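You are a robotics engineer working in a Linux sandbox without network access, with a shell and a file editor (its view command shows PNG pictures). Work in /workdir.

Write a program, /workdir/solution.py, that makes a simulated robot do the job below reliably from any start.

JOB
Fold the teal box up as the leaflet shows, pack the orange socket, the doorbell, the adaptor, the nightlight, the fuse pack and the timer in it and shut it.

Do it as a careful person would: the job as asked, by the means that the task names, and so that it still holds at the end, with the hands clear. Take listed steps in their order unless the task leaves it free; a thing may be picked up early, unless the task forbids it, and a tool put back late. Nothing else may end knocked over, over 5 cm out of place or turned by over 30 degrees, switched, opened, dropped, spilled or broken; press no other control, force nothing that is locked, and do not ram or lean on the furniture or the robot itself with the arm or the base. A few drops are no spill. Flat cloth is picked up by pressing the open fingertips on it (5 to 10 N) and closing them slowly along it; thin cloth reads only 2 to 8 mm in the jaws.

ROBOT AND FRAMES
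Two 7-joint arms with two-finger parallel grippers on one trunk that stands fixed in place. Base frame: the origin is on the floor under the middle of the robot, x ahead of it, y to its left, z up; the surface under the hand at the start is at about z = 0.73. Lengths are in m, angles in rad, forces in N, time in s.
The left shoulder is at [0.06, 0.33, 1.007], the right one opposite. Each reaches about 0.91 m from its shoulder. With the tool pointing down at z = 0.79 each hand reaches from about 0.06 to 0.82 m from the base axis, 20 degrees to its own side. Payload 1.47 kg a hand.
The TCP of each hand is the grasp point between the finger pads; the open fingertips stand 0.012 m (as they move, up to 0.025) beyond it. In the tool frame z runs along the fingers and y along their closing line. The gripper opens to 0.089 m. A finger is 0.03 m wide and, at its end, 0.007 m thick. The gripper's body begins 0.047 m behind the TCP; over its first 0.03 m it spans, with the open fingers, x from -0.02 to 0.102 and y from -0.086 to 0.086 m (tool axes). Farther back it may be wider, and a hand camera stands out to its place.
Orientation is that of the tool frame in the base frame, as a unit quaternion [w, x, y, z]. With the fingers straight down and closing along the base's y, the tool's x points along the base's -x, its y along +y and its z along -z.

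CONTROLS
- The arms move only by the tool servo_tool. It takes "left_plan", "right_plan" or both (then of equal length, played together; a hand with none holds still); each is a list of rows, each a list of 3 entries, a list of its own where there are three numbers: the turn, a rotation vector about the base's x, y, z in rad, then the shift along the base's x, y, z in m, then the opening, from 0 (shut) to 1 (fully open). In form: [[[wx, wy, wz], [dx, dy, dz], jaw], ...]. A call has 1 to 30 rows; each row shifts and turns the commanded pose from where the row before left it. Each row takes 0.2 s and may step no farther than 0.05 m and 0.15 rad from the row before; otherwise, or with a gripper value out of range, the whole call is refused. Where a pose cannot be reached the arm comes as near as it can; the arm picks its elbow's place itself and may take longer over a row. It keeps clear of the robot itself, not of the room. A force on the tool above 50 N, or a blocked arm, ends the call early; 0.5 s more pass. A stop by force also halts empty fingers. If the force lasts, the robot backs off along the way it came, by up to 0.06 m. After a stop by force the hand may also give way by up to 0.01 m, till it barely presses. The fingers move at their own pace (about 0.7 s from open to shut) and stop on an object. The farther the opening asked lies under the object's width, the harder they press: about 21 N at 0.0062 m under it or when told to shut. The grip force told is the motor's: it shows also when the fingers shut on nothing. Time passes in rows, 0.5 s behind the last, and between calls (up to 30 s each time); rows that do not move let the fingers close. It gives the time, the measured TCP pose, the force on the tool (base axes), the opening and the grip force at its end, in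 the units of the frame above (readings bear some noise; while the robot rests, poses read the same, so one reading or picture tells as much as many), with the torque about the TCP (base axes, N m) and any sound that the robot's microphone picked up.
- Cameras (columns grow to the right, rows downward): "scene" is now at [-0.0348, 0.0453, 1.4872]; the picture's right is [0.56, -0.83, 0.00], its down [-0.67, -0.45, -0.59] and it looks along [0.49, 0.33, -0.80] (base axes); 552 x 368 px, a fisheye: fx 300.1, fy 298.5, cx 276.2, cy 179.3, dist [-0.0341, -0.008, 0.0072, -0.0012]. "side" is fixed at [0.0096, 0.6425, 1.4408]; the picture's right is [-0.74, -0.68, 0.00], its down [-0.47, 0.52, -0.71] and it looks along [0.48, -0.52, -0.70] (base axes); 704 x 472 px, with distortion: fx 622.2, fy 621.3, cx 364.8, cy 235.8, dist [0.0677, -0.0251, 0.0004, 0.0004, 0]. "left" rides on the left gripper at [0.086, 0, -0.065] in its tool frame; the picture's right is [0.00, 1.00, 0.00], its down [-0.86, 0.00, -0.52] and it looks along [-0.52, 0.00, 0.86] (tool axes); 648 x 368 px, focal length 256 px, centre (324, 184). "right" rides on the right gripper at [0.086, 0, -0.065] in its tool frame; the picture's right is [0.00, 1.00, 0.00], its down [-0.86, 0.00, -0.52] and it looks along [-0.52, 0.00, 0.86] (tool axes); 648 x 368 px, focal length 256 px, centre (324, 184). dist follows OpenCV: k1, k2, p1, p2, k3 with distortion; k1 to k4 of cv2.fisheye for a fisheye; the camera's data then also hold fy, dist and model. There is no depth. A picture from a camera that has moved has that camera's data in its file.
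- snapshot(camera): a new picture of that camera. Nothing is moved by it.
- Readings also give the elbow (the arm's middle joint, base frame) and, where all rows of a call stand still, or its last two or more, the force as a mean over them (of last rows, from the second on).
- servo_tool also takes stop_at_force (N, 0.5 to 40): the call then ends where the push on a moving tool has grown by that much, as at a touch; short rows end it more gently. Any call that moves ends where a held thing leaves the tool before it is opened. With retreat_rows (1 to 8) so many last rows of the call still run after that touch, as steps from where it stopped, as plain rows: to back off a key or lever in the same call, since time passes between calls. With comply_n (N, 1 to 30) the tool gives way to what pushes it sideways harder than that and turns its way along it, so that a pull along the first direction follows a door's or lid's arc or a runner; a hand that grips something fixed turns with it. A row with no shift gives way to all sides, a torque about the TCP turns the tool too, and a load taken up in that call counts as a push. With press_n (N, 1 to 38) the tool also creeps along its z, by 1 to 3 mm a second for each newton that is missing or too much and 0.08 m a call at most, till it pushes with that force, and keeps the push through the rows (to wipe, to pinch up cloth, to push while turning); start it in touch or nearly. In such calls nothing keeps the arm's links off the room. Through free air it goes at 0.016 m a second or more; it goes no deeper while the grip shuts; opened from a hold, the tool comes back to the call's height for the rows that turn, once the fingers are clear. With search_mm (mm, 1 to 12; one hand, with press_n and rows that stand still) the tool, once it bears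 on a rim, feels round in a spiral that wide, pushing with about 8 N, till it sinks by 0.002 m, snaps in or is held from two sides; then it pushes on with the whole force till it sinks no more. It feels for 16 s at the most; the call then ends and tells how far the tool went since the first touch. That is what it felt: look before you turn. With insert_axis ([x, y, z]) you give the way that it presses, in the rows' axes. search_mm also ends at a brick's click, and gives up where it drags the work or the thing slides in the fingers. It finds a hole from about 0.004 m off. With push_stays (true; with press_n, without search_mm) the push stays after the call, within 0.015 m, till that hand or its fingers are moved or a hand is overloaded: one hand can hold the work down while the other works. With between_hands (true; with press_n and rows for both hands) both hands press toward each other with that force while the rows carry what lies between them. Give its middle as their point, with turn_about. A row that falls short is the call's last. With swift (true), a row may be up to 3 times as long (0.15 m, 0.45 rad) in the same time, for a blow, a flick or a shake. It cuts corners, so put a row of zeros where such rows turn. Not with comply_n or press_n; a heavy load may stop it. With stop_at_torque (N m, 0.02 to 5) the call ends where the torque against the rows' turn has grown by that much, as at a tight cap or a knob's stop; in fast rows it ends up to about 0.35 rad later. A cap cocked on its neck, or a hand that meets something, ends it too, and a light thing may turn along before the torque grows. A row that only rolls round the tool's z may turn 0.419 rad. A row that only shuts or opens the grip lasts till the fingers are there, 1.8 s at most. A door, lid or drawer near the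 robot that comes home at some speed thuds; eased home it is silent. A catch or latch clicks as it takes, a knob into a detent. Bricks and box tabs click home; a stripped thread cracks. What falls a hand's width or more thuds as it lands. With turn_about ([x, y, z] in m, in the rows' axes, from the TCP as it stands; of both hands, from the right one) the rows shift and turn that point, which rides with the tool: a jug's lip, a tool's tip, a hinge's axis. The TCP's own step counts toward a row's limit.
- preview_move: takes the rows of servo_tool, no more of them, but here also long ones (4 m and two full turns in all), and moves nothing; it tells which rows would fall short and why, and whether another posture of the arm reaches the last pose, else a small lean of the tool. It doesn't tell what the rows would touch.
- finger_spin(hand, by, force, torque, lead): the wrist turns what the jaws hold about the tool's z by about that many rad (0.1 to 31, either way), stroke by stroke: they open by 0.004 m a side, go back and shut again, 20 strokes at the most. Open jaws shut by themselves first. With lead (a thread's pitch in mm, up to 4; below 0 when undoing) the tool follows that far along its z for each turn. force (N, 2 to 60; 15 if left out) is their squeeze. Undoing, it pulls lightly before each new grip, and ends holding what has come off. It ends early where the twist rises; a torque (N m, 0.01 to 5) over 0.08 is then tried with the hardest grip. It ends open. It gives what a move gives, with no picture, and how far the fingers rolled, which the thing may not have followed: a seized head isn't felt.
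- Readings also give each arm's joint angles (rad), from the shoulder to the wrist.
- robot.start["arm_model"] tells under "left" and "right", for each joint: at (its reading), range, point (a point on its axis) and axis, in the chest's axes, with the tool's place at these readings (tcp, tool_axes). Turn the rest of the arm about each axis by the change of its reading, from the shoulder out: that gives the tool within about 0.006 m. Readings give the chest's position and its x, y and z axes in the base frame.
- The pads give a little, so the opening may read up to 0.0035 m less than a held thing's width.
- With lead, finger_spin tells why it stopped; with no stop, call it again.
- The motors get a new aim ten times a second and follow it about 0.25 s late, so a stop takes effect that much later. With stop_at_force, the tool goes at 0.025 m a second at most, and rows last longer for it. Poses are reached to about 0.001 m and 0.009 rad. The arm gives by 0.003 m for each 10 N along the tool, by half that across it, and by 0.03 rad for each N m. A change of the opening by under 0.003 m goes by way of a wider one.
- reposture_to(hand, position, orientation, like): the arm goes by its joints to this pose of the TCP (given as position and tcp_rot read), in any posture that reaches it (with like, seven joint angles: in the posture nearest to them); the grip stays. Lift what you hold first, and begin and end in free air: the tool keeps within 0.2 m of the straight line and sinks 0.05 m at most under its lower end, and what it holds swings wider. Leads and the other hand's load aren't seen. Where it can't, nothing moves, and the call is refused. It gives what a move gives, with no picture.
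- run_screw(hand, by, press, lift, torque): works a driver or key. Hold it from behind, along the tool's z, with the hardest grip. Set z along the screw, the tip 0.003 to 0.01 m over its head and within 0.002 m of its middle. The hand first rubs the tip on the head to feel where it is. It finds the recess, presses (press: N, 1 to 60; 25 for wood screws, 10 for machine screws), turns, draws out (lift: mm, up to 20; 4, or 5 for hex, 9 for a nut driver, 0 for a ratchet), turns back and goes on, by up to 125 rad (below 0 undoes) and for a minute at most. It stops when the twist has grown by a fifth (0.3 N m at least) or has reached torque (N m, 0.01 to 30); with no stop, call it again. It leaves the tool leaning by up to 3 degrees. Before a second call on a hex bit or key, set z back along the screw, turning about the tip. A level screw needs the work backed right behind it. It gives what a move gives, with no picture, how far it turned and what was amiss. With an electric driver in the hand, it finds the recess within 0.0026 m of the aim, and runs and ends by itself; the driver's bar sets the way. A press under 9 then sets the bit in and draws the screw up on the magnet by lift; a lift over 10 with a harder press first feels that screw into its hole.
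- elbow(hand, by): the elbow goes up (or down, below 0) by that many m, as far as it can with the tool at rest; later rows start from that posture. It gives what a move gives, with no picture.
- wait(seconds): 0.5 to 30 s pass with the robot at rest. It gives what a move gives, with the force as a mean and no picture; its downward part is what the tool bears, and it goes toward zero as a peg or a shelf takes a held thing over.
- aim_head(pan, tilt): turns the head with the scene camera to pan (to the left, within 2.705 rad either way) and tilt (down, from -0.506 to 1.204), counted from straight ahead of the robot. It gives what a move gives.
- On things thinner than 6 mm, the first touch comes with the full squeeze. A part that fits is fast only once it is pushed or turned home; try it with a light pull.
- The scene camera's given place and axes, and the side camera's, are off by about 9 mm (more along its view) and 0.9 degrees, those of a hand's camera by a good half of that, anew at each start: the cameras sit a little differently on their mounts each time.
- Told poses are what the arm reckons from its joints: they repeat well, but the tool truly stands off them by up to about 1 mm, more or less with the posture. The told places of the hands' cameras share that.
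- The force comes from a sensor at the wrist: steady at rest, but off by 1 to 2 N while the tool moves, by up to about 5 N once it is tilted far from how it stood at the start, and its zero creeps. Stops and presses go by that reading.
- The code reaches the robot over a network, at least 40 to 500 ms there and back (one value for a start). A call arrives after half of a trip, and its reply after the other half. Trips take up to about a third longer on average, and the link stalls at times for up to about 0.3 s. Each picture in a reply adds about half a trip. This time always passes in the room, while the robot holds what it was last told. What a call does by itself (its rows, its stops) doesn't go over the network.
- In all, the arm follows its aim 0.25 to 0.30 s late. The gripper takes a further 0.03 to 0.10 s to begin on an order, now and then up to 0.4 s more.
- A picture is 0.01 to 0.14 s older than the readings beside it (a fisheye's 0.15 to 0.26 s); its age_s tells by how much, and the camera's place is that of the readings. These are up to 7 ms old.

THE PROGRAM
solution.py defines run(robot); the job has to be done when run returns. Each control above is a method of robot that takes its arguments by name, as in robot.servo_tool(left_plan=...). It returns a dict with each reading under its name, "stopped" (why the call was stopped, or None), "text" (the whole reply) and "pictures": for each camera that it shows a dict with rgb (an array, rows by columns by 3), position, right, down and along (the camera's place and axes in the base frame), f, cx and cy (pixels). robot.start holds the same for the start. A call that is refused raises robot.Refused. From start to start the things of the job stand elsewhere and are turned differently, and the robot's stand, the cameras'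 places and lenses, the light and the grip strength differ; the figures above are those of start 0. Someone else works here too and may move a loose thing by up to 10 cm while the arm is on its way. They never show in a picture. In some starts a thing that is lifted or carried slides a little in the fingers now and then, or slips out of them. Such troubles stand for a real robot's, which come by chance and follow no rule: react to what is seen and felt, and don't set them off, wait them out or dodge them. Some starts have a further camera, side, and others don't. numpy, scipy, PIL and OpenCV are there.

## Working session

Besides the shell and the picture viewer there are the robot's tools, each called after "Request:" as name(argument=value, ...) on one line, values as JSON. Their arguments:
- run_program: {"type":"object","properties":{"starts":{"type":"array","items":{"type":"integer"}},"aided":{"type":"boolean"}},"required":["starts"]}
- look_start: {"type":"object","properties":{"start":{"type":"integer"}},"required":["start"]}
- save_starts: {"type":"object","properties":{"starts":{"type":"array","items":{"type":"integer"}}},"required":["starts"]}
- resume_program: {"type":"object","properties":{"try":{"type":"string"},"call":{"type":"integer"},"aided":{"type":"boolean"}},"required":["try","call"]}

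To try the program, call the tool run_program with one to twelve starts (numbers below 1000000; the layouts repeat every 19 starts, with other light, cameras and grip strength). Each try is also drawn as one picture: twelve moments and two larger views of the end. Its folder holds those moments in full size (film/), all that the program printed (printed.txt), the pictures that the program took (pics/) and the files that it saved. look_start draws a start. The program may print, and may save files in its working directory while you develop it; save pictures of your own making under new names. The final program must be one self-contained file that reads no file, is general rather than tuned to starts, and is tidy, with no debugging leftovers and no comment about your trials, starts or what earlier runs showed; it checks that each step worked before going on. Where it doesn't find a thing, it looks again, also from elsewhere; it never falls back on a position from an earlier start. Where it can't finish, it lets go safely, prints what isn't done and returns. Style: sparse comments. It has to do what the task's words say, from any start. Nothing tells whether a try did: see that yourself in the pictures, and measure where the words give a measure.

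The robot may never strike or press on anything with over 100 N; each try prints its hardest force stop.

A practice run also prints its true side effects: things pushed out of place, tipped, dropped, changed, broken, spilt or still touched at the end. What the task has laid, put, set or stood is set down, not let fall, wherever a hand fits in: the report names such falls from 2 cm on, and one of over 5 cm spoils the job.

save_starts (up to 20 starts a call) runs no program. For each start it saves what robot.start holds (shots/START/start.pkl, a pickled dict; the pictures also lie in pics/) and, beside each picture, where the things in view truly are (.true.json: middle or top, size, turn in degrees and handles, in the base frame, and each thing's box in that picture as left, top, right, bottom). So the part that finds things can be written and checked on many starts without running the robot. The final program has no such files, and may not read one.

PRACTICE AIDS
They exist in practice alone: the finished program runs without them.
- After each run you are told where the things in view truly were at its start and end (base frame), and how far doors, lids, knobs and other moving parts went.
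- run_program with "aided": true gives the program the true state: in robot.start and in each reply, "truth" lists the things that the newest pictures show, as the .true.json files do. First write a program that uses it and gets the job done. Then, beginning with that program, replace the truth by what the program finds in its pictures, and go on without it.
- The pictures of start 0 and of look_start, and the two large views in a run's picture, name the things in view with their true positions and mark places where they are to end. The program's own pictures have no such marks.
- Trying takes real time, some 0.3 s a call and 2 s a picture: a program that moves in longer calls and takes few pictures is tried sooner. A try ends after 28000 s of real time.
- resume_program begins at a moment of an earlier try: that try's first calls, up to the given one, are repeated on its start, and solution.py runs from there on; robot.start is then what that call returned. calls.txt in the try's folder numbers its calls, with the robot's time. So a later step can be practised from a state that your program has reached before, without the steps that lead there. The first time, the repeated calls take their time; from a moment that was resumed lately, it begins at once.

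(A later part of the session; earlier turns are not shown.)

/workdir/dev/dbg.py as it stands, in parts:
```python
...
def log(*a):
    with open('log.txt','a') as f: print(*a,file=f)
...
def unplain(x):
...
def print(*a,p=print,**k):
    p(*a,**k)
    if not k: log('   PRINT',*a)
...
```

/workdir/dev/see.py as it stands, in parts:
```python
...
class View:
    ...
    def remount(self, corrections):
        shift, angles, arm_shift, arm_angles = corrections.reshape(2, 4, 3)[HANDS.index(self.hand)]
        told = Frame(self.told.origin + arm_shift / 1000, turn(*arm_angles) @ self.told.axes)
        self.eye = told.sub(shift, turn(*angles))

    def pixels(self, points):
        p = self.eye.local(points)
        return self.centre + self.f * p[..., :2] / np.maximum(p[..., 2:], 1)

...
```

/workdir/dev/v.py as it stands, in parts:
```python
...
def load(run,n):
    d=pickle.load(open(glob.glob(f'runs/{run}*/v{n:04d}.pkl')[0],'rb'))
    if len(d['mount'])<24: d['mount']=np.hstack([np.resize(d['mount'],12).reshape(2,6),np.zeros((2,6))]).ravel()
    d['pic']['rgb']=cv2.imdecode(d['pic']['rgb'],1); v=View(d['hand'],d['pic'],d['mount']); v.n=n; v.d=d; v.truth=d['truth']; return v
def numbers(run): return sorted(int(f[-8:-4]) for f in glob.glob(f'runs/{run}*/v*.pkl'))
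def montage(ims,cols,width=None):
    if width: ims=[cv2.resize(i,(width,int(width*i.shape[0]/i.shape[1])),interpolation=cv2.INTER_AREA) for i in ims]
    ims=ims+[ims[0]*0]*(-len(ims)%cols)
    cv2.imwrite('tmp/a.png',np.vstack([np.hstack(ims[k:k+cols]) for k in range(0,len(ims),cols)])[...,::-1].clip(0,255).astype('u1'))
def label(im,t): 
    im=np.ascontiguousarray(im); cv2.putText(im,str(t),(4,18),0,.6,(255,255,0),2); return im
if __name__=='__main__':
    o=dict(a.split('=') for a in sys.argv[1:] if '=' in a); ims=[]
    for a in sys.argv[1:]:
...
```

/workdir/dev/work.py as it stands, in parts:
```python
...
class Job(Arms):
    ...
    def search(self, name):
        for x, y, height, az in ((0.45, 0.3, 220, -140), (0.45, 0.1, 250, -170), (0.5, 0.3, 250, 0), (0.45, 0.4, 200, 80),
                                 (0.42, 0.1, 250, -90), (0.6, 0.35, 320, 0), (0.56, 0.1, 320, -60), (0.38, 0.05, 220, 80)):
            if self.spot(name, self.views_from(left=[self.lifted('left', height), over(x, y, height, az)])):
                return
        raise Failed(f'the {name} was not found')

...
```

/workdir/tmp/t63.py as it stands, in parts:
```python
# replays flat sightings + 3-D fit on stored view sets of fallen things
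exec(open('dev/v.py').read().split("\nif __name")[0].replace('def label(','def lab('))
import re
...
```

```bash
cd /workdir && awk '/^== 8 /{p=1} p' runs/065_start140/log.txt | head -45 | sed 's/ J\[[^]]*\]//g' | cut -c1-250; grep -m1 '^   table' runs/065_start140/log.txt
```

```text
== 8 fold the back ear on the near side in call 119 t 259
[121 263] fold_ear:1485 |l [-92.7  52.3 120.1] e[ 0.3  0.3 -0.6] F[0.  0.1 0. ] g40.0 |r [-125.9 -117.2  120.3] e[ 0.1 -0.1 -0.7] F[0.4 0.3 0.1] g0.0 || left hand out of reach, approached as far as the arm can: row 1
[122 265] fold_ear:1486 |l [-92.2  41.6  45.5] e[-0.7 -0.3 -0.2] F[0.1 0.1 0.6] g40.0 |r [-125.4 -116.9   50. ] e[0.6 0.3 0.3] F[0.1 0.5 0. ] g0.0
[123 267] fold_ear:1488 |l [-91.5  42.2  46.4] e[-0.  -0.   0.2] F[0.1 0.3 0. ] g2.9
[124 272] fold_ear:1489 |r [-68.8 -58.8  50.7] e[-0.  0.  1.] F[ 2.3 -0.8  0.2] g0.0
[126 291] fold_ear:1492 |r [ -60.  -127.2  121.5] e[-0.  -0.1  0.5] F[0.2 0.3 0.1] g0.0
[127 293] fold_ear:1493 |l [-91.7  51.7 120.8] e[-0.2 -0.2  0.1] F[-0.4 -0.4  0. ] g40.0
[128 296] look_down:1390 |l [ -0.5 132.2 114.7] e[-0.5 -0.2  0.2] F[-0.3 -0.2  0.2] g88.9 |r [   0.6 -132.4  115.2] e[0.6 0.  0.7] F[0.2 0.4 0.2] g88.9
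   fit 130 [446.7   2.3] 1.4 sup((258), 286) 1s  ls=81 lfe=76 lbe=97 rs=83 rfe=77 rbe=97
== 9 fold and lock the front wall call 130 t 296
[133 306] roll_front:1524 |l [ -0.3 207.5  84.1] e[-0.3  0.8  1.1] F[-0.1  0.   0.5] g0.0 |r [ 92.9 -40.4 141.3] e[-0.1  0.6 -0.8] F[0.2 0.1 0.1] g40.0
[134 308] roll_front:1526 |l [  0.2 205.8  24. ] e[ 0.2 -1.  -0. ] F[ 0.1  0.1 -0.1] g0.0 |r [ 91.6 -30.6  47. ] e[ 0.1  0.3 -0.1] F[0.1 0.1 0. ] g40.0
[135 310] roll_front:1527 |r [ 91.4 -30.7  47.9] e[-0.1  0.4  0.2] F[0.2 0.3 0. ] g2.9
[136 312] roll_front:1530 |r [ 87.9 -31.2  83. ] e[-0.6  0.   0.3] F[ 0.   0.2 -0.5] g2.9
[137 313] roll_front:1531 |l [ -0.4 187.7  24.1] e[-0.4  1.6 -0.6] F[-0.9  5.  -0.3] g0.0
[138 316] roll_front:1532 |l [  0.5 160.7  70.9] e[ 0.5 -0.4 -1. ] F[-0.   2.9 -0.9] g0.0 |r [ 92.2 -32.6  50.4] e[ 0.7 -1.4  2.7] F[ 0.8 -2.9  3.7] g3.6
[139 319] roll_front:1537 |l [  0.5  73.4 103.8] e[ 0.5  0.1 -0.1] F[0.6 3.  1. ] g0.0
[140 321] roll_front:1538 |l [ 1.1 36.4 81.6] e[ 1.1 -1.3  1.4] F[0.  2.1 4.2] g0.0
[141 324] roll_front:1539 |l [ 1.1 63.3 80.5] e[ 1.1 -2.5  1.5] F[ 0.9 -0.5  3.7] g55.9
[142 325] roll_front:1540 |l [ 1.4 64.4 68.1] e[ 1.4 -2.6  1.5] F[ 0.6 -0.5  3.5] g55.9
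[143 326] roll_front:1541 |l [ 2.  58.3 60. ] e[ 2.  -2.7  3.9] F[ 1.1 -0.8  6. ] g38.7
[144 328] roll_front:1542 |l [ 0.9 61.8 33. ] e[ 0.9 -3.2  1.5] F[ 0.2 -1.8  3.4] g32.0
[145 330] roll_front:1543 |l [ 0.5 64.7 33.2] e[ 0.5 -0.8  0.2] F[-0.1  0.7  3.6] g20.3
[146 332] roll_front:1545 |l [ 0.1 66.9 32.9] e[ 0.1  0.4 -1.1] F[-0.3  3.5  1.3] g9.1
[147 334] roll_front:1545 |l [ 0.1 67.6 34. ] e[ 0.1  0.1 -1. ] F[-0.   3.  -0.6] g9.1
[148 335] roll_front:1545 |l [ 0.3 68.2 34.7] e[ 0.3 -0.3 -1.3] F[-0.3  2.3 -1.5] g9.1
[149 337] roll_front:1545 |l [-0.2 68.6 35.7] e[-0.2 -0.9 -1.2] F[ 0.   2.  -2.7] g9.1
[150 340] fold_front:1563 |l [ 0.6 68.9 46.4] e[ 0.6 -0.9 -0.4] F[0.2 0.7 0.1] g10.4
[151 343] fold_front:1564 |l [ 2.6 68.8 39.5] e[ 2.6 -1.   6.7] F[-2.1  3.5 12.5] g10.4
[152 346] fold_front:1565 |l [ 2.5 69.  39.9] e[ 2.5 -0.8  7.1] F[ 1.5 -2.   0.6] g17.9
[153 350] fold_front:1563 |l [ 0.1 68.9 46.1] e[ 0.1 -0.9 -0.7] F[-1.7  0.4  0.1] g12.7
[154 352] fold_front:1564 |l [ 1.3 67.8 42.9] e[ 1.3 -2.  10.1] F[-8.3  5.6 20.8] g12.7
[155 354] fold_front:1565 |l [ 1.1 68.  43.3] e[ 1.1 -1.8 10.5] F[ 1.3 -1.8  1.3] g18.7
[156 358] fold_front:1563 |l [-0.3 69.2 46.3] e[-0.3 -0.6 -0.5] F[-1.6  1.3  0.4] g10.9
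[157 361] fold_front:1564 |l [ 1.7 68.2 42.5] e[ 1.7 -1.6  9.7] F[-7.   5.7 20.1] g10.4
[158 362] fold_front:1565 |l [ 1.2 68.5 32.5] e[ 1.2 -1.3 -0.3] F[ 1.4 -2.   0.2] g17.9
[159 364] fold_front:1566 |l [ 0.5 69.3 32.6] e[ 0.5 -0.5 -0.2] F[0.2 0.2 0.7] g40.3 |r [ 91.2 -31.2  47.5] e[-0.3 -0.1 -0.2] F[ 0.2  0.4 -0.1] g40.0
[160 365] fold_front:1567 |l [ 0.7 69.2 92.9] e[ 0.7 -0.6  0.1] F[-0.3  0.1 -0.1] g41.1 |r [ 90.9 -31.3 145.2] e[-0.6 -0.2  0.2] F[ 0.5 -0.1  0. ] g40.0
[162 370] front_locked:1576 |l [  0.9  99.3 141.7] e[ 0.9 -0.7 -0.3] F[ 0.3 -0.   0.2] g88.9 |r [  -0.1 -129.6  142.1] e[-0.1  0.4  0.1] F[0.1 0.2 0.1] g88.9
   fit 164 [447.   38.5] 3.6 sup((490), 516) 2s  fw=53 wt=60 iw=50 ls=84 lfe=76 lbe=79 rs=84 rfe=76 rbe=96
   NOT DONE
[166 378] roll_front:1524 |l [  0.1 206.7  82.7] e[ 0.1 -0.  -0.3] F[ 0.2 -0.1  0.2] g0.0 |r [ 92.5 -41.  143. ] e[-0.5 -0.1  0.9] F[0.1 0.3 0.1] g40.0
[167 380] roll_front:1526 |l [ -0.7 206.5  24.1] e[-0.7 -0.3  0.1] F[0.3 0.4 0.2] g0.0 |r [ 91.7 -31.5  47.3] e[ 0.2 -0.5  0.2] F[0.2 0.2 0. ] g40.0
[168 382] roll_front:1527 |r [ 91.5 -31.5  47.9] e[ 0.  -0.3  0.2] F[0.3 0.2 0. ] g2.9
[169 383] roll_front:1530 |r [ 89.  -31.9  82.8] e[ 0.5 -0.7  0.1] F[ 0.2  0.3 -0.4] g2.9
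   table 0.25 [ 69.8 688.4] [699.9 165.  730. ] [-1.9  4.  -0.8  0.2  0.3 -0.1 -0.  -1.  -0.3  0.   0.1 -0.  -0.   1.7  0.7  0.4 -0.2  0.2  0.   1.   0.4  0.1  0.   0. ] [484.6 -63.3 730. ] 13.224880002986392
```

```bash
cd /workdir && for s in 139 134; do awk '/^== 9 /{p=1} /^== 10 /{p=0} p' runs/065_start$s/log.txt | sed 's/ J\[[^]]*\]//g' | sed -n '6,24p' | cut -c1-150; done; awk '/^== 9 /{p=1} p' runs/065_start140/log.txt | sed -n '17,27p' | cut -c1-250; grep -n "click" runs/065_start140/log.txt | head; sed -n 148,160p runs/065_start140/calls.txt | cut -c1-200
```

```text
[211 492] roll_front:1531 |l [  0.  189.1  24.2] e[ 0.   3.  -0.5] F[-1.2  5.4 -0.4] g0.0
[212 495] roll_front:1532 |l [  0.  161.7  71.5] e[ 0.   0.7 -0.4] F[ 1.   1.7 -0.4] g0.0 |r [ 91.  -32.   48.5] e[-0.5 -0.8  0.8] F[-0.8 -2.4  0.7] g
[213 499] roll_front:1537 |l [  0.8  74.4 104.1] e[0.8 1.1 0.2] F[0.7 2.9 0. ] g0.0
[214 501] roll_front:1538 |l [ 1.4 37.4 82.8] e[ 1.4 -0.3  2.6] F[0.2 2.7 4.4] g0.0
[215 504] roll_front:1539 |l [ 1.2 64.3 81.2] e[ 1.2 -1.5  2.2] F[0.5 0.2 3.2] g56.0
[216 505] roll_front:1540 |l [ 1.6 64.8 69.2] e[ 1.6 -2.2  2.6] F[ 0.6 -0.5  4.2] g56.0
[217 507] roll_front:1541 |l [ 1.5 58.7 59.6] e[ 1.5 -2.3  3.5] F[ 0.3 -0.6  5.3] g38.7
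[218 509] roll_front:1542 |l [ 1.4 62.2 34.1] e[ 1.4 -2.8  2.6] F[ 0.3 -2.3  3.4] g32.5
[219 512] roll_front:1543 |l [ 1.2 65.3 34. ] e[ 1.2 -0.2  1. ] F[ 1.7 -0.6  2.5] g20.8
[220 514] roll_front:1545 |l [ 1.2 66.8 34. ] e[1.2 0.3 0. ] F[0.1 0.9 2.1] g14.7
[221 517] roll_front:1545 |l [ 0.8 68.4 34.3] e[ 0.8  0.9 -0.7] F[ 0.7  2.2 -0.7] g9.5
[222 518] roll_front:1545 |l [ 1.  68.8 35.5] e[ 1.   0.3 -0.5] F[ 0.1  2.4 -1.9] g9.2
[223 520] roll_front:1545 |l [ 0.8 69.5 35.9] e[ 0.8 -0.  -1. ] F[ 0.4  1.2 -2.4] g9.2
[224 524] fold_front:1563 |l [ 0.9 69.6 46.5] e[ 0.9 -0.2 -0.3] F[-0.1  1.2  0. ] g9.5
[225 527] fold_front:1564 |l [ 2.6 69.5 37.9] e[ 2.6 -0.3  5.1] F[0.2 3.  8.3] g9.5 || heard: click, click
[226 530] fold_front:1565 |l [ 2.1 70.  37.8] e[2.1 0.2 5. ] F[ 0.1  0.1 -0.2] g18.0
[227 532] fold_front:1566 |l [ 2.1 70.  37.8] e[2.1 0.2 5. ] F[ 0.1 -0.1 -0.1] g40.0 |r [ 91.  -31.3  48.2] e[-0.5 -0.1  0.5] F[ 0.1 -0.4  0. ] g40.0
[228 534] fold_front:1567 |l [ 0.6 69.5 92.7] e[ 0.6 -0.3 -0.1] F[ 0.3 -0.1  0. ] g40.0 |r [ 91.6 -31.5 145.6] e[ 0.1 -0.3  0.6] F[-0.  -0.3 -0.4] g40
[229 536] fold_front:1569 |l [ 0.5 71.  86.2] e[ 0.5  0.5 -0.1] F[ 0.1  0.1 -0.3] g0.0
[152 386] roll_front:1531 |l [ -0.4 188.5  24.4] e[-0.4  2.4 -0.3] F[-0.8  4.8 -0.5] g0.0
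[153 390] roll_front:1532 |l [  0.5 162.3  71.8] e[ 0.5  1.3 -0.1] F[ 0.3  3.1 -1.1] g0.0 |r [ 92.4 -32.1  49.3] e[ 0.9 -0.9  1.6] F[ 0.4 -2.6  3.5] g
[154 393] roll_front:1537 |l [  0.6  73.9 104.1] e[0.6 0.6 0.2] F[0.6 3.5 0. ] g0.0
[155 395] roll_front:1538 |l [ 0.9 38.7 82.9] e[0.9 1.  2.7] F[-0.5  4.7  5.5] g0.0
[156 398] roll_front:1539 |l [ 0.1 64.1 81.4] e[ 0.1 -1.8  2.4] F[ 0.  -0.2  3.7] g57.2
[157 399] roll_front:1540 |l [ 0.6 65.2 69.8] e[ 0.6 -1.8  3.2] F[ 0.5 -0.3  4.1] g56.8
[158 401] roll_front:1541 |l [ 0.4 58.7 60.4] e[ 0.4 -2.3  4.3] F[ 0.9 -1.   5.9] g39.2
[159 403] roll_front:1542 |l [ 0.1 62.5 33.8] e[ 0.1 -2.5  2.3] F[ 0.3 -1.9  3. ] g32.4
[160 406] roll_front:1543 |l [ 0.6 68.1 34.2] e[0.6 2.6 1.2] F[-0.   4.7  5.6] g9.6
[161 407] roll_front:1545 |l [-0.1 68.1 34.3] e[-0.1  1.6  0.3] F[-0.5  3.4  1.5] g9.6
[162 409] roll_front:1545 |l [-0.3 69.2 34.5] e[-0.3  1.7 -0.5] F[ 0.6  2.9 -0.7] g9.6
[163 411] roll_front:1545 |l [-0.6 69.7 35.5] e[-0.6  1.2 -0.5] F[ 0.7  2.5 -2.1] g9.6
[164 413] roll_front:1545 |l [-0.2 70.5 36. ] e[-0.2  1.  -0.9] F[ 0.6  1.3 -2.7] g9.6
[165 417] fold_front:1563 |l [-0.2 70.2 46.9] e[-0.2  0.4  0.1] F[ 0.2  0.6 -0.1] g9.6
[166 420] fold_front:1564 |l [ 1.4 69.9 37.3] e[1.4 0.1 4.5] F[-0.8  2.3  8.4] g9.6 || heard: click, click
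[167 422] fold_front:1565 |l [ 1.1 70.  37.3] e[1.1 0.2 4.5] F[-0.2  0.1 -0.1] g18.0
[168 424] fold_front:1566 |l [ 1.1 70.  37.3] e[1.1 0.2 4.5] F[-0.2  0.2 -0.1] g40.0 |r [ 91.2 -30.9  47.3] e[-0.3  0.2 -0.4] F[ 0.2 -0.2  0.1] g40.0
[169 426] fold_front:1567 |l [-0.7 70.6 93. ] e[-0.7  0.8  0.2] F[-0.2  0.3 -0.1] g40.0 |r [ 91.2 -31.4 145. ] e[-0.3 -0.3  0. ] F[ 0.1 -0.1  0.1] g40
[170 428] fold_front:1569 |l [-0.8 71.1 86.2] e[-0.8  0.6 -0.1] F[-0.1 -0.   0. ] g0.0
[148 335] roll_front:1545 |l [ 0.3 68.2 34.7] e[ 0.3 -0.3 -1.3] F[-0.3  2.3 -1.5] g9.1 J[ 21  20  13 129  -8  32  42]
[149 337] roll_front:1545 |l [-0.2 68.6 35.7] e[-0.2 -0.9 -1.2] F[ 0.   2.  -2.7] g9.1 J[ 21  20  13 129  -8  32  42]
[150 340] fold_front:1563 |l [ 0.6 68.9 46.4] e[ 0.6 -0.9 -0.4] F[0.2 0.7 0.1] g10.4 J[ 20  18  13 130  -8  33  40]
[151 343] fold_front:1564 |l [ 2.6 68.8 39.5] e[ 2.6 -1.   6.7] F[-2.1  3.5 12.5] g10.4 J[ 21  19  13 130  -8  32  41]
[152 346] fold_front:1565 |l [ 2.5 69.  39.9] e[ 2.5 -0.8  7.1] F[ 1.5 -2.   0.6] g17.9 J[ 21  19  13 130  -8  31  41]
[153 350] fold_front:1563 |l [ 0.1 68.9 46.1] e[ 0.1 -0.9 -0.7] F[-1.7  0.4  0.1] g12.7 J[ 20  18  13 130  -7  33  40]
[154 352] fold_front:1564 |l [ 1.3 67.8 42.9] e[ 1.3 -2.  10.1] F[-8.3  5.6 20.8] g12.7 J[ 21  19  13 129  -8  32  41]
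[155 354] fold_front:1565 |l [ 1.1 68.  43.3] e[ 1.1 -1.8 10.5] F[ 1.3 -1.8  1.3] g18.7 J[ 20  19  13 130  -8  32  41]
[156 358] fold_front:1563 |l [-0.3 69.2 46.3] e[-0.3 -0.6 -0.5] F[-1.6  1.3  0.4] g10.9 J[ 20  18  13 130  -7  33  40]
[157 361] fold_front:1564 |l [ 1.7 68.2 42.5] e[ 1.7 -1.6  9.7] F[-7.   5.7 20.1] g10.4 J[ 20  19  13 130  -8  32  41]
[158 362] fold_front:1565 |l [ 1.2 68.5 32.5] e[ 1.2 -1.3 -0.3] F[ 1.4 -2.   0.2] g17.9 J[ 21  20  13 129  -8  31  41]
148 335.1 s servo_tool
149 336.6 s servo_tool
150 340.5 s servo_tool
151 343.1 s servo_tool
152 345.5 s servo_tool
153 349.5 s servo_tool
154 352.2 s servo_tool
155 354.5 s servo_tool
156 357.9 s servo_tool
157 360.6 s servo_tool
158 362.1 s servo_tool
159 363.8 s servo_tool
160 365.2 s servo_tool
```

```bash
cd /workdir && python3 dev/v.py 065_start140:129,130,163,164 c=2 w=648
```

```text
(no output)
```

View /workdir/tmp/a.png

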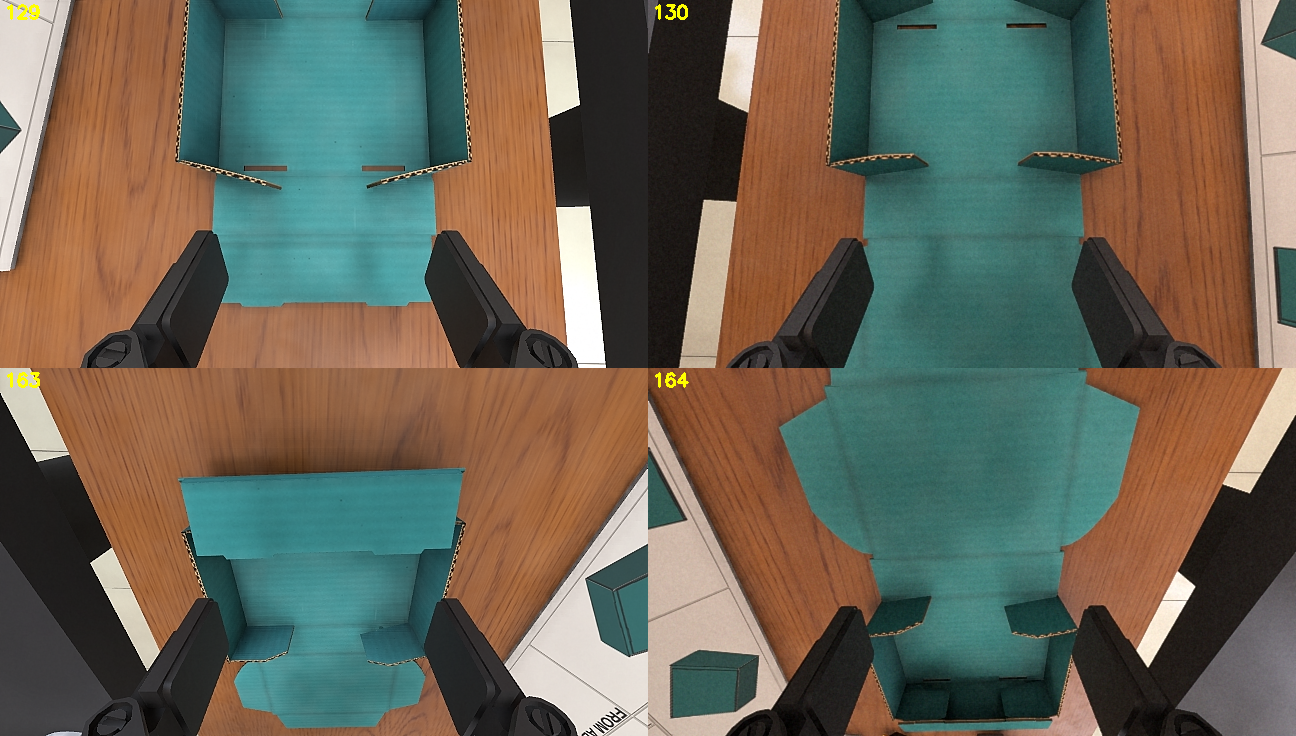

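```bash
cd /workdir && python3 - <<'E'
import glob,re
for f in sorted(glob.glob('runs/05[689]*/log.txt')+glob.glob('runs/06*/log.txt')):
    L=[l for l in open(f)]; 
    try: i=[k for k,l in enumerate(L) if l.startswith('== 9 ')][0]
    except: continue
    L=L[i:i+40]; ff=[k for k,l in enumerate(L) if 'fold_front:' in l]
    if not ff: continue
    k=ff[0]; g=lambda l: re.search(r' g([\d.]+)',l).group(1); F=lambda l,n=0: re.findall(r'F\[(.*?)\]',l)[n].split()
    two=[l for l in L[:k] if 'roll_front' in l and '|r' in l and '|l' in l][-1]
    n=[j for j,l in enumerate(L) if 'click' in l]
    if float(g(L[k]))-float(g(L[k-1]))>0.15 or not n or n[0]-k!=1: print(f[5:-8],g(L[k-1]),g(L[k]),F(L[k-1]),F(L[k+1]),'click after',[j-k for j in n],'holder',F(two,1),re.findall(r' g([\d.]+)',two)[1])
    else: print('.',end='')
E
```

```text
...056_start73 9.4 9.7 ['0.3', '1.8', '-3.2'] ['-1.2', '2.3', '8.'] click after [1] holder ['-1.8', '-1.2', '0.6'] 3.1
058_start76 9.2 9.5 ['1.1', '0.4', '-2.5'] ['-0.', '1.8', '8.4'] click after [1] holder ['-0.5', '-2.8', '3.5'] 3.6
058_start80 9.2 9.6 ['1.', '-0.3', '-2.3'] ['-2.4', '1.3', '11.3'] click after [1] holder ['-0.3', '-5.3', '2.1'] 3.6
058_start81 9.3 9.6 ['0.9', '1.6', '-2.6'] ['-0.1', '3.5', '9.'] click after [1] holder ['0.4', '-3.1', '4.1'] 3.6
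.058_start84 9.2 9.5 ['-0.3', '2.5', '-2.7'] ['-1.7', '5.4', '10.8'] click after [1] holder ['-1.', '-2.7', '0.2'] 3.2
058_start85 9.2 9.5 ['-1.', '2.5', '-2.6'] ['-0.1', '3.6', '8.4'] click after [1] holder ['-0.5', '-2.8', '3.5'] 3.5
058_start86 9.4 9.7 ['0.3', '0.3', '-2.6'] ['0.1', '2.5', '6.9'] click after [1] holder ['-0.9', '-2.6', '0.7'] 3.2
..058_start93 9.2 9.7 ['0.', '-0.3', '-3.7'] ['-0.4', '-1.1', '6.3'] click after [1] holder ['1.', '-3.2', '3.3'] 3.6
059_start78 9.3 9.6 ['-0.1', '2.1', '-2.8'] ['-2.1', '3.7', '9.5'] click after [1] holder ['-0.4', '-2.7', '4.5'] 3.5
061_start78 9.3 9.6 ['-0.3', '-0.7', '-2.4'] ['-1.', '0.5', '10.1'] click after [1] holder ['0.3', '-2.6', '4.'] 3.5
062_start100 9.2 9.5 ['-0.6', '-0.6', '-3.'] ['-0.7', '1.1', '9.'] click after [1] holder ['0.8', '-2.', '3.5'] 3.6
062_start101 9.2 9.6 ['-0.2', '1.5', '-2.4'] ['-1.1', '3.1', '9.4'] click after [1] holder ['-0.2', '-1.1', '-0.3'] 3.2
062_start102 9.2 9.7 ['-0.1', '-0.5', '-3.6'] ['-0.7', '0.5', '8.8'] click after [1] holder ['-0.8', '-2.4', '0.4'] 3.3
.062_start104 9.3 10.5 ['-1.2', '0.5', '-2.8'] ['-3.8', '2.7', '14.6'] click after [4] holder ['0.4', '-2.7', '3.1'] 3.6
.062_start94 9.1 9.6 ['-0.2', '1.1', '-4.'] ['-0.', '1.3', '7.2'] click after [1] holder ['0.9', '-3.', '4.3'] 4.1
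062_start95 9.2 9.7 ['0.8', '2.2', '-2.5'] ['-0.2', '4.3', '8.'] click after [1] holder ['-1.', '-2.3', '0.7'] 3.2
062_start96 9.2 9.6 ['-0.6', '0.7', '-2.2'] ['-0.4', '2.4', '8.8'] click after [1] holder ['0.7', '-1.9', '4.1'] 3.6
062_start97 9.2 9.7 ['0.1', '1.4', '-2.1'] ['-0.6', '1.9', '8.2'] click after [1] holder ['-0.1', '-2.9', '3.8'] 3.6
...063_start107 9.2 9.6 ['0.9', '0.9', '-3.1'] ['-0.5', '1.4', '7.3'] click after [1] holder ['1.4', '-3.1', '3.7'] 3.6
.063_start109 9.1 9.6 ['-1.2', '1.', '-2.2'] ['-0.6', '1.5', '9.3'] click after [1] holder ['-0.6', '-2.1', '0.5'] 3.1
063_start110 9.2 9.6 ['0.5', '2.2', '-3.2'] ['-0.7', '4.3', '9.3'] click after [1] holder ['-0.1', '-3.', '3.5'] 3.7
...063_start114 9.2 9.5 ['0.1', '-0.2', '-2.8'] ['-0.6', '0.3', '8.9'] click after [1] holder ['-1.3', '-2.3', '1.'] 3.2
063_start115 9.1 9.5 ['-0.9', '1.5', '-2.5'] ['-0.8', '2.4', '8.3'] click after [1] holder ['-1.2', '-2.4', '0.8'] 3.2
.063_start117 9.2 9.7 ['1.4', '-0.8', '-2.4'] ['0.1', '0.2', '8.3'] click after [1] holder ['1.6', '-2.8', '3.6'] 3.6
064_start118 9.2 9.6 ['0.8', '1.3', '-3.3'] ['-0.5', '2.3', '8.'] click after [1] holder ['0.6', '-2.9', '4.'] 3.6
064_start119 9.1 9.6 ['-0.4', '2.9', '-3.3'] ['-2.2', '3.3', '9.8'] click after [1] holder ['0.6', '-2.7', '4.6'] 3.6
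064_start120 9.2 9.7 ['0.9', '0.1', '-2.7'] ['0.1', '0.2', '7.8'] click after [1] holder ['-0.2', '-1.9', '2.2'] 3.2
064_start121 9.2 9.7 ['0.4', '-0.3', '-3.1'] ['-0.6', '1.7', '9.'] click after [1] holder ['1.4', '-3.1', '3.8'] 3.6
064_start122 9.2 9.5 ['1.', '-1.7', '-2.5'] ['-0.4', '-1.', '7.7'] click after [1] holder ['-0.6', '-4.7', '4.1'] 3.6
.064_start124 9.2 9.6 ['0.6', '1.2', '-2.6'] ['-1.4', '2.7', '10.1'] click after [1] holder ['-0.2', '-2.4', '4.'] 3.6
064_start125 9.2 9.5 ['0.', '1.4', '-2.7'] ['-1.3', '2.3', '9.5'] click after [1] holder ['1.1', '-2.5', '4.1'] 3.6
...065_start130 9.3 9.6 ['0.2', '2.5', '-3.6'] ['-1.4', '4.', '7.8'] click after [1] holder ['0.1', '-2.8', '1.4'] 3.2
....065_start135 9.3 9.6 ['-0.1', '0.4', '-2.2'] ['-6.', '3.9', '18.8'] click after [1] holder ['0.8', '-2.6', '3.9'] 3.5
065_start136 9.2 9.6 ['1.1', '0.4', '-2.6'] ['-0.3', '1.5', '8.6'] click after [1] holder ['0.3', '-2.8', '4.2'] 3.6
.065_start138 9.1 9.5 ['-1.3', '2.6', '-3.3'] ['-1.7', '4.7', '9.7'] click after [1] holder ['-1.1', '-1.5', '1.4'] 3.0
065_start139 9.2 9.5 ['0.4', '1.2', '-2.4'] ['0.2', '3.', '8.3'] click after [1] holder ['-0.8', '-2.4', '0.7'] 3.2
065_start140 9.1 10.4 ['0.', '2.', '-2.7'] ['-2.1', '3.5', '12.5'] click after [] holder ['0.8', '-2.9', '3.7'] 3.6
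```

```bash
cd /workdir && tail -32 runs/065_start141/log.txt | sed 's/ J\[[^]]*\]//g' | cut -c1-200; grep -m1 '^   table' runs/065_start141/log.txt | cut -c1-80; ls runs/065_start141/v01* | tail -8 | tr '\n' ' '
```

```text
[95 158] set_down:1156 |l [-30.6 455.6  32.5] e[0. 0. 0.] F[-0.4  0.   0.2] g33.9 || touch
[96 159] set_down:1159 |l [-30.7 455.6  32.5] e[-0.1  0.   0. ] F[-0.3 -0.1  0.1] g38.1
[97 160] set_down:1160 |l [-31.  455.7  60.8] e[-0.4  0.1  0.3] F[0.  0.2 0.1] g38.1
[98 161] look_again:941 |l [-31.3 455.7 100.5] e[-0.8  0.   0.5] F[-0.3  0.  -0.2] g38.1
[99 163] look_again:947 |l [-32.2 454.9 150.1] e[-0.7 -0.1  0.1] F[-0.3  0.   0. ] g88.5
   spot adaptor True [416.  350.6] 46
[102 168] close_in:1081 |l [119.5 201.1 153.3] e[0.1 0.7 0.6] F[-0.1  0.1 -0.2] g42.0
   spot doorbell True [588.6 109. ] 91
[104 170] close_in:1081 |l [120.4 199.6  75.1] e[ 0.1 -0.2  0.4] F[-0.2 -0.2 -0.3] g42.0
   spot doorbell True MOVED 74 [662.3 104.7] 91
[108 177] close_in:1081 |l [115.2 216.4 129.2] e[-0.6 -0.  -0.3] F[ 0.6 -0.1  0.7] g80.1 || left hand out of reach, approached as far as the arm can: row 1
   spot doorbell True [662.1 107.2] 91
[111 179] close_in:1081 |l [160.4 203.1  67.2] e[-0.2 -0.1 -0.3] F[0.5 0.1 0.7] g80.1 || left hand out of reach, approached as far as the arm can: row 1
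   spot doorbell True [662.5 106.5] 91
[113 181] grasp:1099 |l [171.6 198.8  54.9] e[ 1.  -0.2  0.9] F[ 0.7 -0.1  0.8] g80.1
[114 182] grasp:1100 |l [185.1 194.5  34.3] e[0.1 0.6 0.2] F[0.6 0.2 0.6] g80.1
[115 184] grasp:1102 |l [183.  194.4  37.1] e[ 0.1 -0.1  0.1] F[0.3 0.1 1.1] g0.0
[116 186] grasp:1109 |l [182.9 194.5  36.9] e[-0.  -0.1 -0.1] F[0.5 0.5 0.7] g80.4
[117 188] grasp:1110 |l [160.2 203.2  69.9] e[0.9 0.2 0. ] F[0.8 0.1 0.9] g80.4
[119 191] close_in:1081 |l [116.8 218.5 130.1] e[0.5 0.2 0.6] F[0.6 0.1 0.8] g80.4 || left hand out of reach, approached as far as the arm can: row 1
   spot doorbell True MOVED 38 [685.6  75.9] 103
   NOT DONE
   NOT DONE
   NOT DONE
   NOT DONE
== FAILED Failed('four attempts to clear a space have failed')
[125 195] let_go:1012 |r [ -44.3 -137.8  133.4] e[-0.1  0.1  0.1] F[-0.1 -0.3 -0.9] g8.1
[126 197] let_go:1013 |r [ -47.4 -165.3  169.2] e[-0.9  0.2  0.4] F[-0.1  0.  -1.1] g8.1
[127 198] let_go:1014 |r [ -47.  -165.   180.2] e[-0.5  0.5  0.2] F[ 0.2 -0.3 -1. ] g8.1
[128 199] let_go:1012 |l [116.8 218.4 130.1] e[-0.  -0.1  0. ] F[0.5 0.2 0.8] g88.5
[129 201] let_go:1013 |l [ 90.6 227.5 165.7] e[-0.5 -0.2 -0.2] F[0.9 0.  0.6] g88.5
[130 202] let_go:1014 |l [ 91.3 227.5 179.9] e[ 0.2 -0.2 -0.1] F[ 0.7 -0.1  0.9] g88.5
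   table 0.295 [-121.   660.3] [647. 110. 730.] [-3.1 -4.3  6.7 -0.2 -0.2 -0.7 -
runs/065_start141/v0100.pkl runs/065_start141/v0103.pkl runs/065_start141/v0105.pkl runs/065_start141/v0109.pkl runs/065_start141/v0112.pkl runs/065_start141/v0120.pkl 
```

```bash
cd /workdir && python3 dev/v.py 065_start141:103,105,112,120 c=2 w=648; ls runs/065_start141/film | head -20
```

```text
00_0s.png
01_16s.png
02_41s.png
03_54s.png
04_72s.png
05_83s.png
06_102s.png
07_116s.png
08_140s.png
09_155s.png
10_186s.png
11_202s.png
```

View /workdir/tmp/a.png

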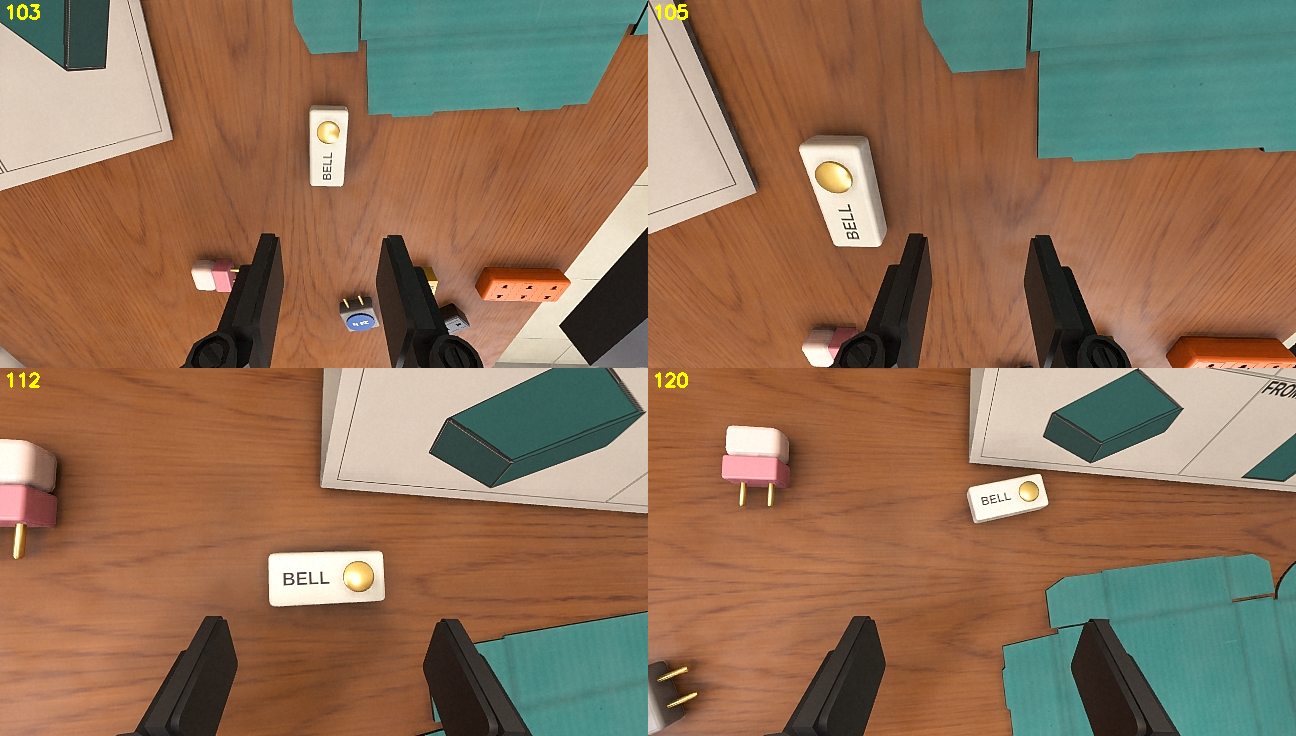

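```bash
cd /workdir && cat > tmp/t64.py <<'E'
exec(open('dev/v.py').read().split("\nif __name")[0].replace('def label(','def lab('))
run='065_start141'
obs={103:(172,140),105:(757-648,192),112:(321,487-368),120:(970-648,462-368)}
vs={n:load(run,n) for n in obs}
f=lambda p: np.concatenate([vs[n].pixels(np.array(p))-obs[n] for n in obs])
r=least_squares(f,[.7,.1,.73]); print(r.x*1000,r.fun)
d=unplain(pickle.load(open(f'runs/{run}/state1.pkl','rb'))); t=d['table']; print(t.line*1000,t.leaflet[0]*1000)
ims=[]
for n in numbers(run)[:8]:
    v=load(run,n); v.remount(d['mounts'].values); im=v.d['pic']['rgb'].copy()
    for p in v.pixels(t.leaflet[(t.leaflet[:,2]<.735)|(t.leaflet[:,1]==t.leaflet[0,1])]): cv2.circle(im,tuple(p.round().astype(int)),1,(255,0,255),-1)
    ims.append(lab(im,n))
montage(ims[:6]+[cv2.resize(np.dstack([t.bare[::-1,::-1]*255]*3),(648,368),interpolation=0)]*2,2,648)
E
python3 tmp/t64.py; grep -h -A12 '"box leaflet"' -r shots/8/pics/*.true.json 2>/dev/null | head -30 | tr -d ' \n'
```

```text
[719.3 108.  735.5] [ 0.9 -1.1 -0.2  0.6  0.2 -0.4 -0.6 -0. ]
[-121.   660.3] [647. 110. 730.]
```

View /workdir/tmp/a.png

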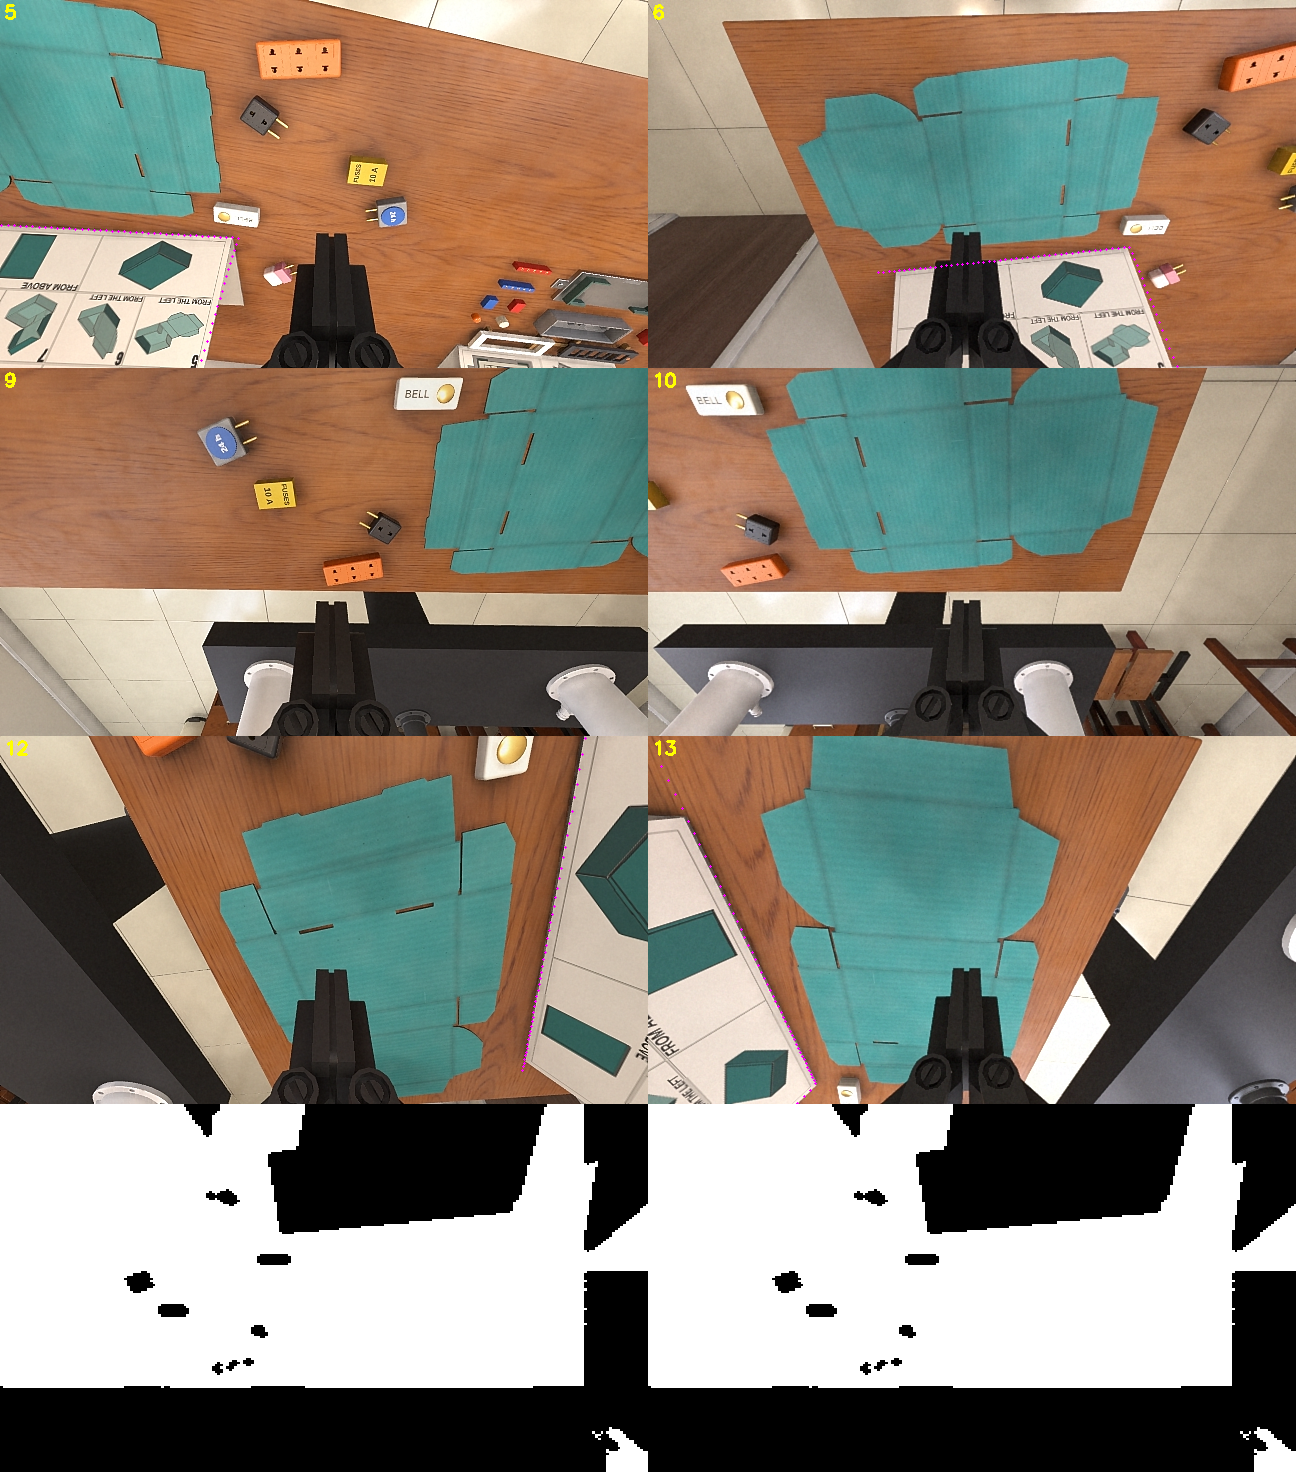

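```bash
cd /workdir && awk '/^== 1 /{p=1} p' runs/065_start141/log.txt | head -40 | sed 's/ J\[[^]]*\]//g' | cut -c1-170; ls runs/065_start141/v00[2-9]* | sed 's/.*v00//;s/.pkl//' | tr '\n' ' '
```

```text
== 1 clear a space call 17 t 32
[18 41] close_in:1081 |l [250.  265.2 152.2] e[-0.3  0.1  0.3] F[-0.4 -0.4  0.1] g47.6
   spot nightlight True [714.5 186.3] 128
[20 44] close_in:1081 |l [252.2 266.6  73.4] e[-0.3  0.8 -0.5] F[-0.3 -0.2 -0.2] g47.6
   spot nightlight True [714. 187.] 127
[22 46] grasp:1099 |l [251.7 265.5  56.4] e[-0.4 -1.  -0.5] F[-0.6  0.7  1. ] g47.6
[23 47] grasp:1100 |l [251.3 266.2  51.8] e[0. 0. 0.] F[-0.4 -0.1 -1. ] g47.6 || touch
[24 48] grasp:1110 |l [253.3 266.3  78.9] e[ 1.2 -0.2  2. ] F[ 0.1 -0.2 -0.3] g47.6
[25 51] close_in:1081 |l [253.2 266.4 154.3] e[ 1.1 -0.1  2.4] F[-0.  -0.3  0. ] g47.6
   spot nightlight True [714.3 186.5] 128
[27 54] close_in:1081 |l [252.5 265.6  74.3] e[ 0.2 -0.4  0.4] F[-0.2 -0.2 -0.4] g47.6
   spot nightlight True [713.8 186.8] 127
[29 55] grasp:1099 |l [252.2 266.4  57.7] e[0.3 0.  0.8] F[ 0.   0.  -0.2] g47.6
[30 57] grasp:1100 |l [251.9 266.5  36.7] e[0. 0. 0.] F[-0.1 -0.1 -0.3] g47.6 || touch
[31 59] grasp:1110 |l [252.2 265.7  77.6] e[ 0.3 -0.6  0.7] F[-0.2  0.  -0.1] g47.6
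[32 61] close_in:1081 |l [252.8 266.  152.7] e[ 0.9 -0.3  0.8] F[ 0.1 -0.1 -0.1] g47.6
   spot nightlight True [714.5 186.2] 127
[34 64] close_in:1081 |l [251.9 266.3  72.5] e[-0.6  0.6 -1.4] F[-0.6 -0.1 -0.3] g47.6
   spot nightlight True [713.9 186.8] 127
[36 65] grasp:1099 |l [252.7 265.9  57.9] e[ 0.8 -0.3  1. ] F[ 0.1 -0.1 -0.6] g47.6
[37 67] grasp:1100 |l [252.5 266.2  33.4] e[ 0.6 -0.   1.5] F[-0.5  1.   0.8] g47.6
[38 68] grasp:1102 |l [252.5 265.9  33.7] e[ 0.6 -0.3  0.5] F[-0.3 -0.2 -0.6] g36.1
[39 72] carry:1148 |l [261.8 353.9  69. ] e[ 1.  -0.1  0.8] F[-0.1 -0.1 -0.4] g36.1
[40 72] set_down:1155 |l [260.8 353.6  61.2] e[ 0.1 -0.4 -0. ] F[-0.5 -0.1 -0.5] g36.1
[41 74] set_down:1156 |l [260.3 353.2  33.4] e[0. 0. 0.] F[-0.3  0.1  0.3] g36.1 || touch
[42 76] set_down:1159 |l [260.3 353.2  33.4] e[0. 0. 0.] F[-0.3 -0.1 -0.4] g40.3
[43 77] set_down:1160 |l [260.3 353.3  60.5] e[-0.   0.1 -0.9] F[ 0.2 -0.  -0.5] g40.3
[44 78] look_again:941 |l [260.6 353.4 100. ] e[0.3 0.3 0. ] F[-0.2 -0.2 -0.3] g40.3
[45 80] look_again:947 |l [261.  354.1 150.2] e[0.2 0.1 0.2] F[-0.3  0.1 -0.1] g88.5
   spot nightlight True [714.4 273.8] 180
[47 83] close_in:1081 |l [-111.7  288.7  150.7] e[-0.8  0.4 -1. ] F[-0.3 -0.1 -0.2] g48.4
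   spot adaptor True [423.6 136.9] 61
   spot orange socket True [351.1 176.8] 102
[49 85] close_in:1081 |l [-109.7  288.5   73.7] e[ 0.6  0.4 -0. ] F[-0.1  0.  -0.1] g48.4
   spot adaptor True [423.7 136.8] 61
   spot orange socket True [351.3 176.7] 102
[51 86] grasp:1099 |l [-110.   288.    57.5] e[0.1 0.  0.8] F[-0.2  0.  -0.2] g48.4
[52 88] grasp:1100 |l [-110.7  288.1   32.2] e[-0.6  0.1  0.5] F[-0.1 -0.1 -0.1] g48.4
[53 90] grasp:1102 |l [-109.9  287.6   33.2] e[ 0.2 -0.4  0. ] F[-0.4 -0.2  0. ] g36.7
[54 92] carry:1148 |l [-103.8  332.9   70.5] e[0. 0. 0.] F[-0.2  0.7  0.2] g0.0 || stopped in row 9 (left hand): the held thing left the tool; the commanded pose is now t
21 26 28 33 35 46 48 50 57 59 62 65 67 78 81 83 87 89 
```

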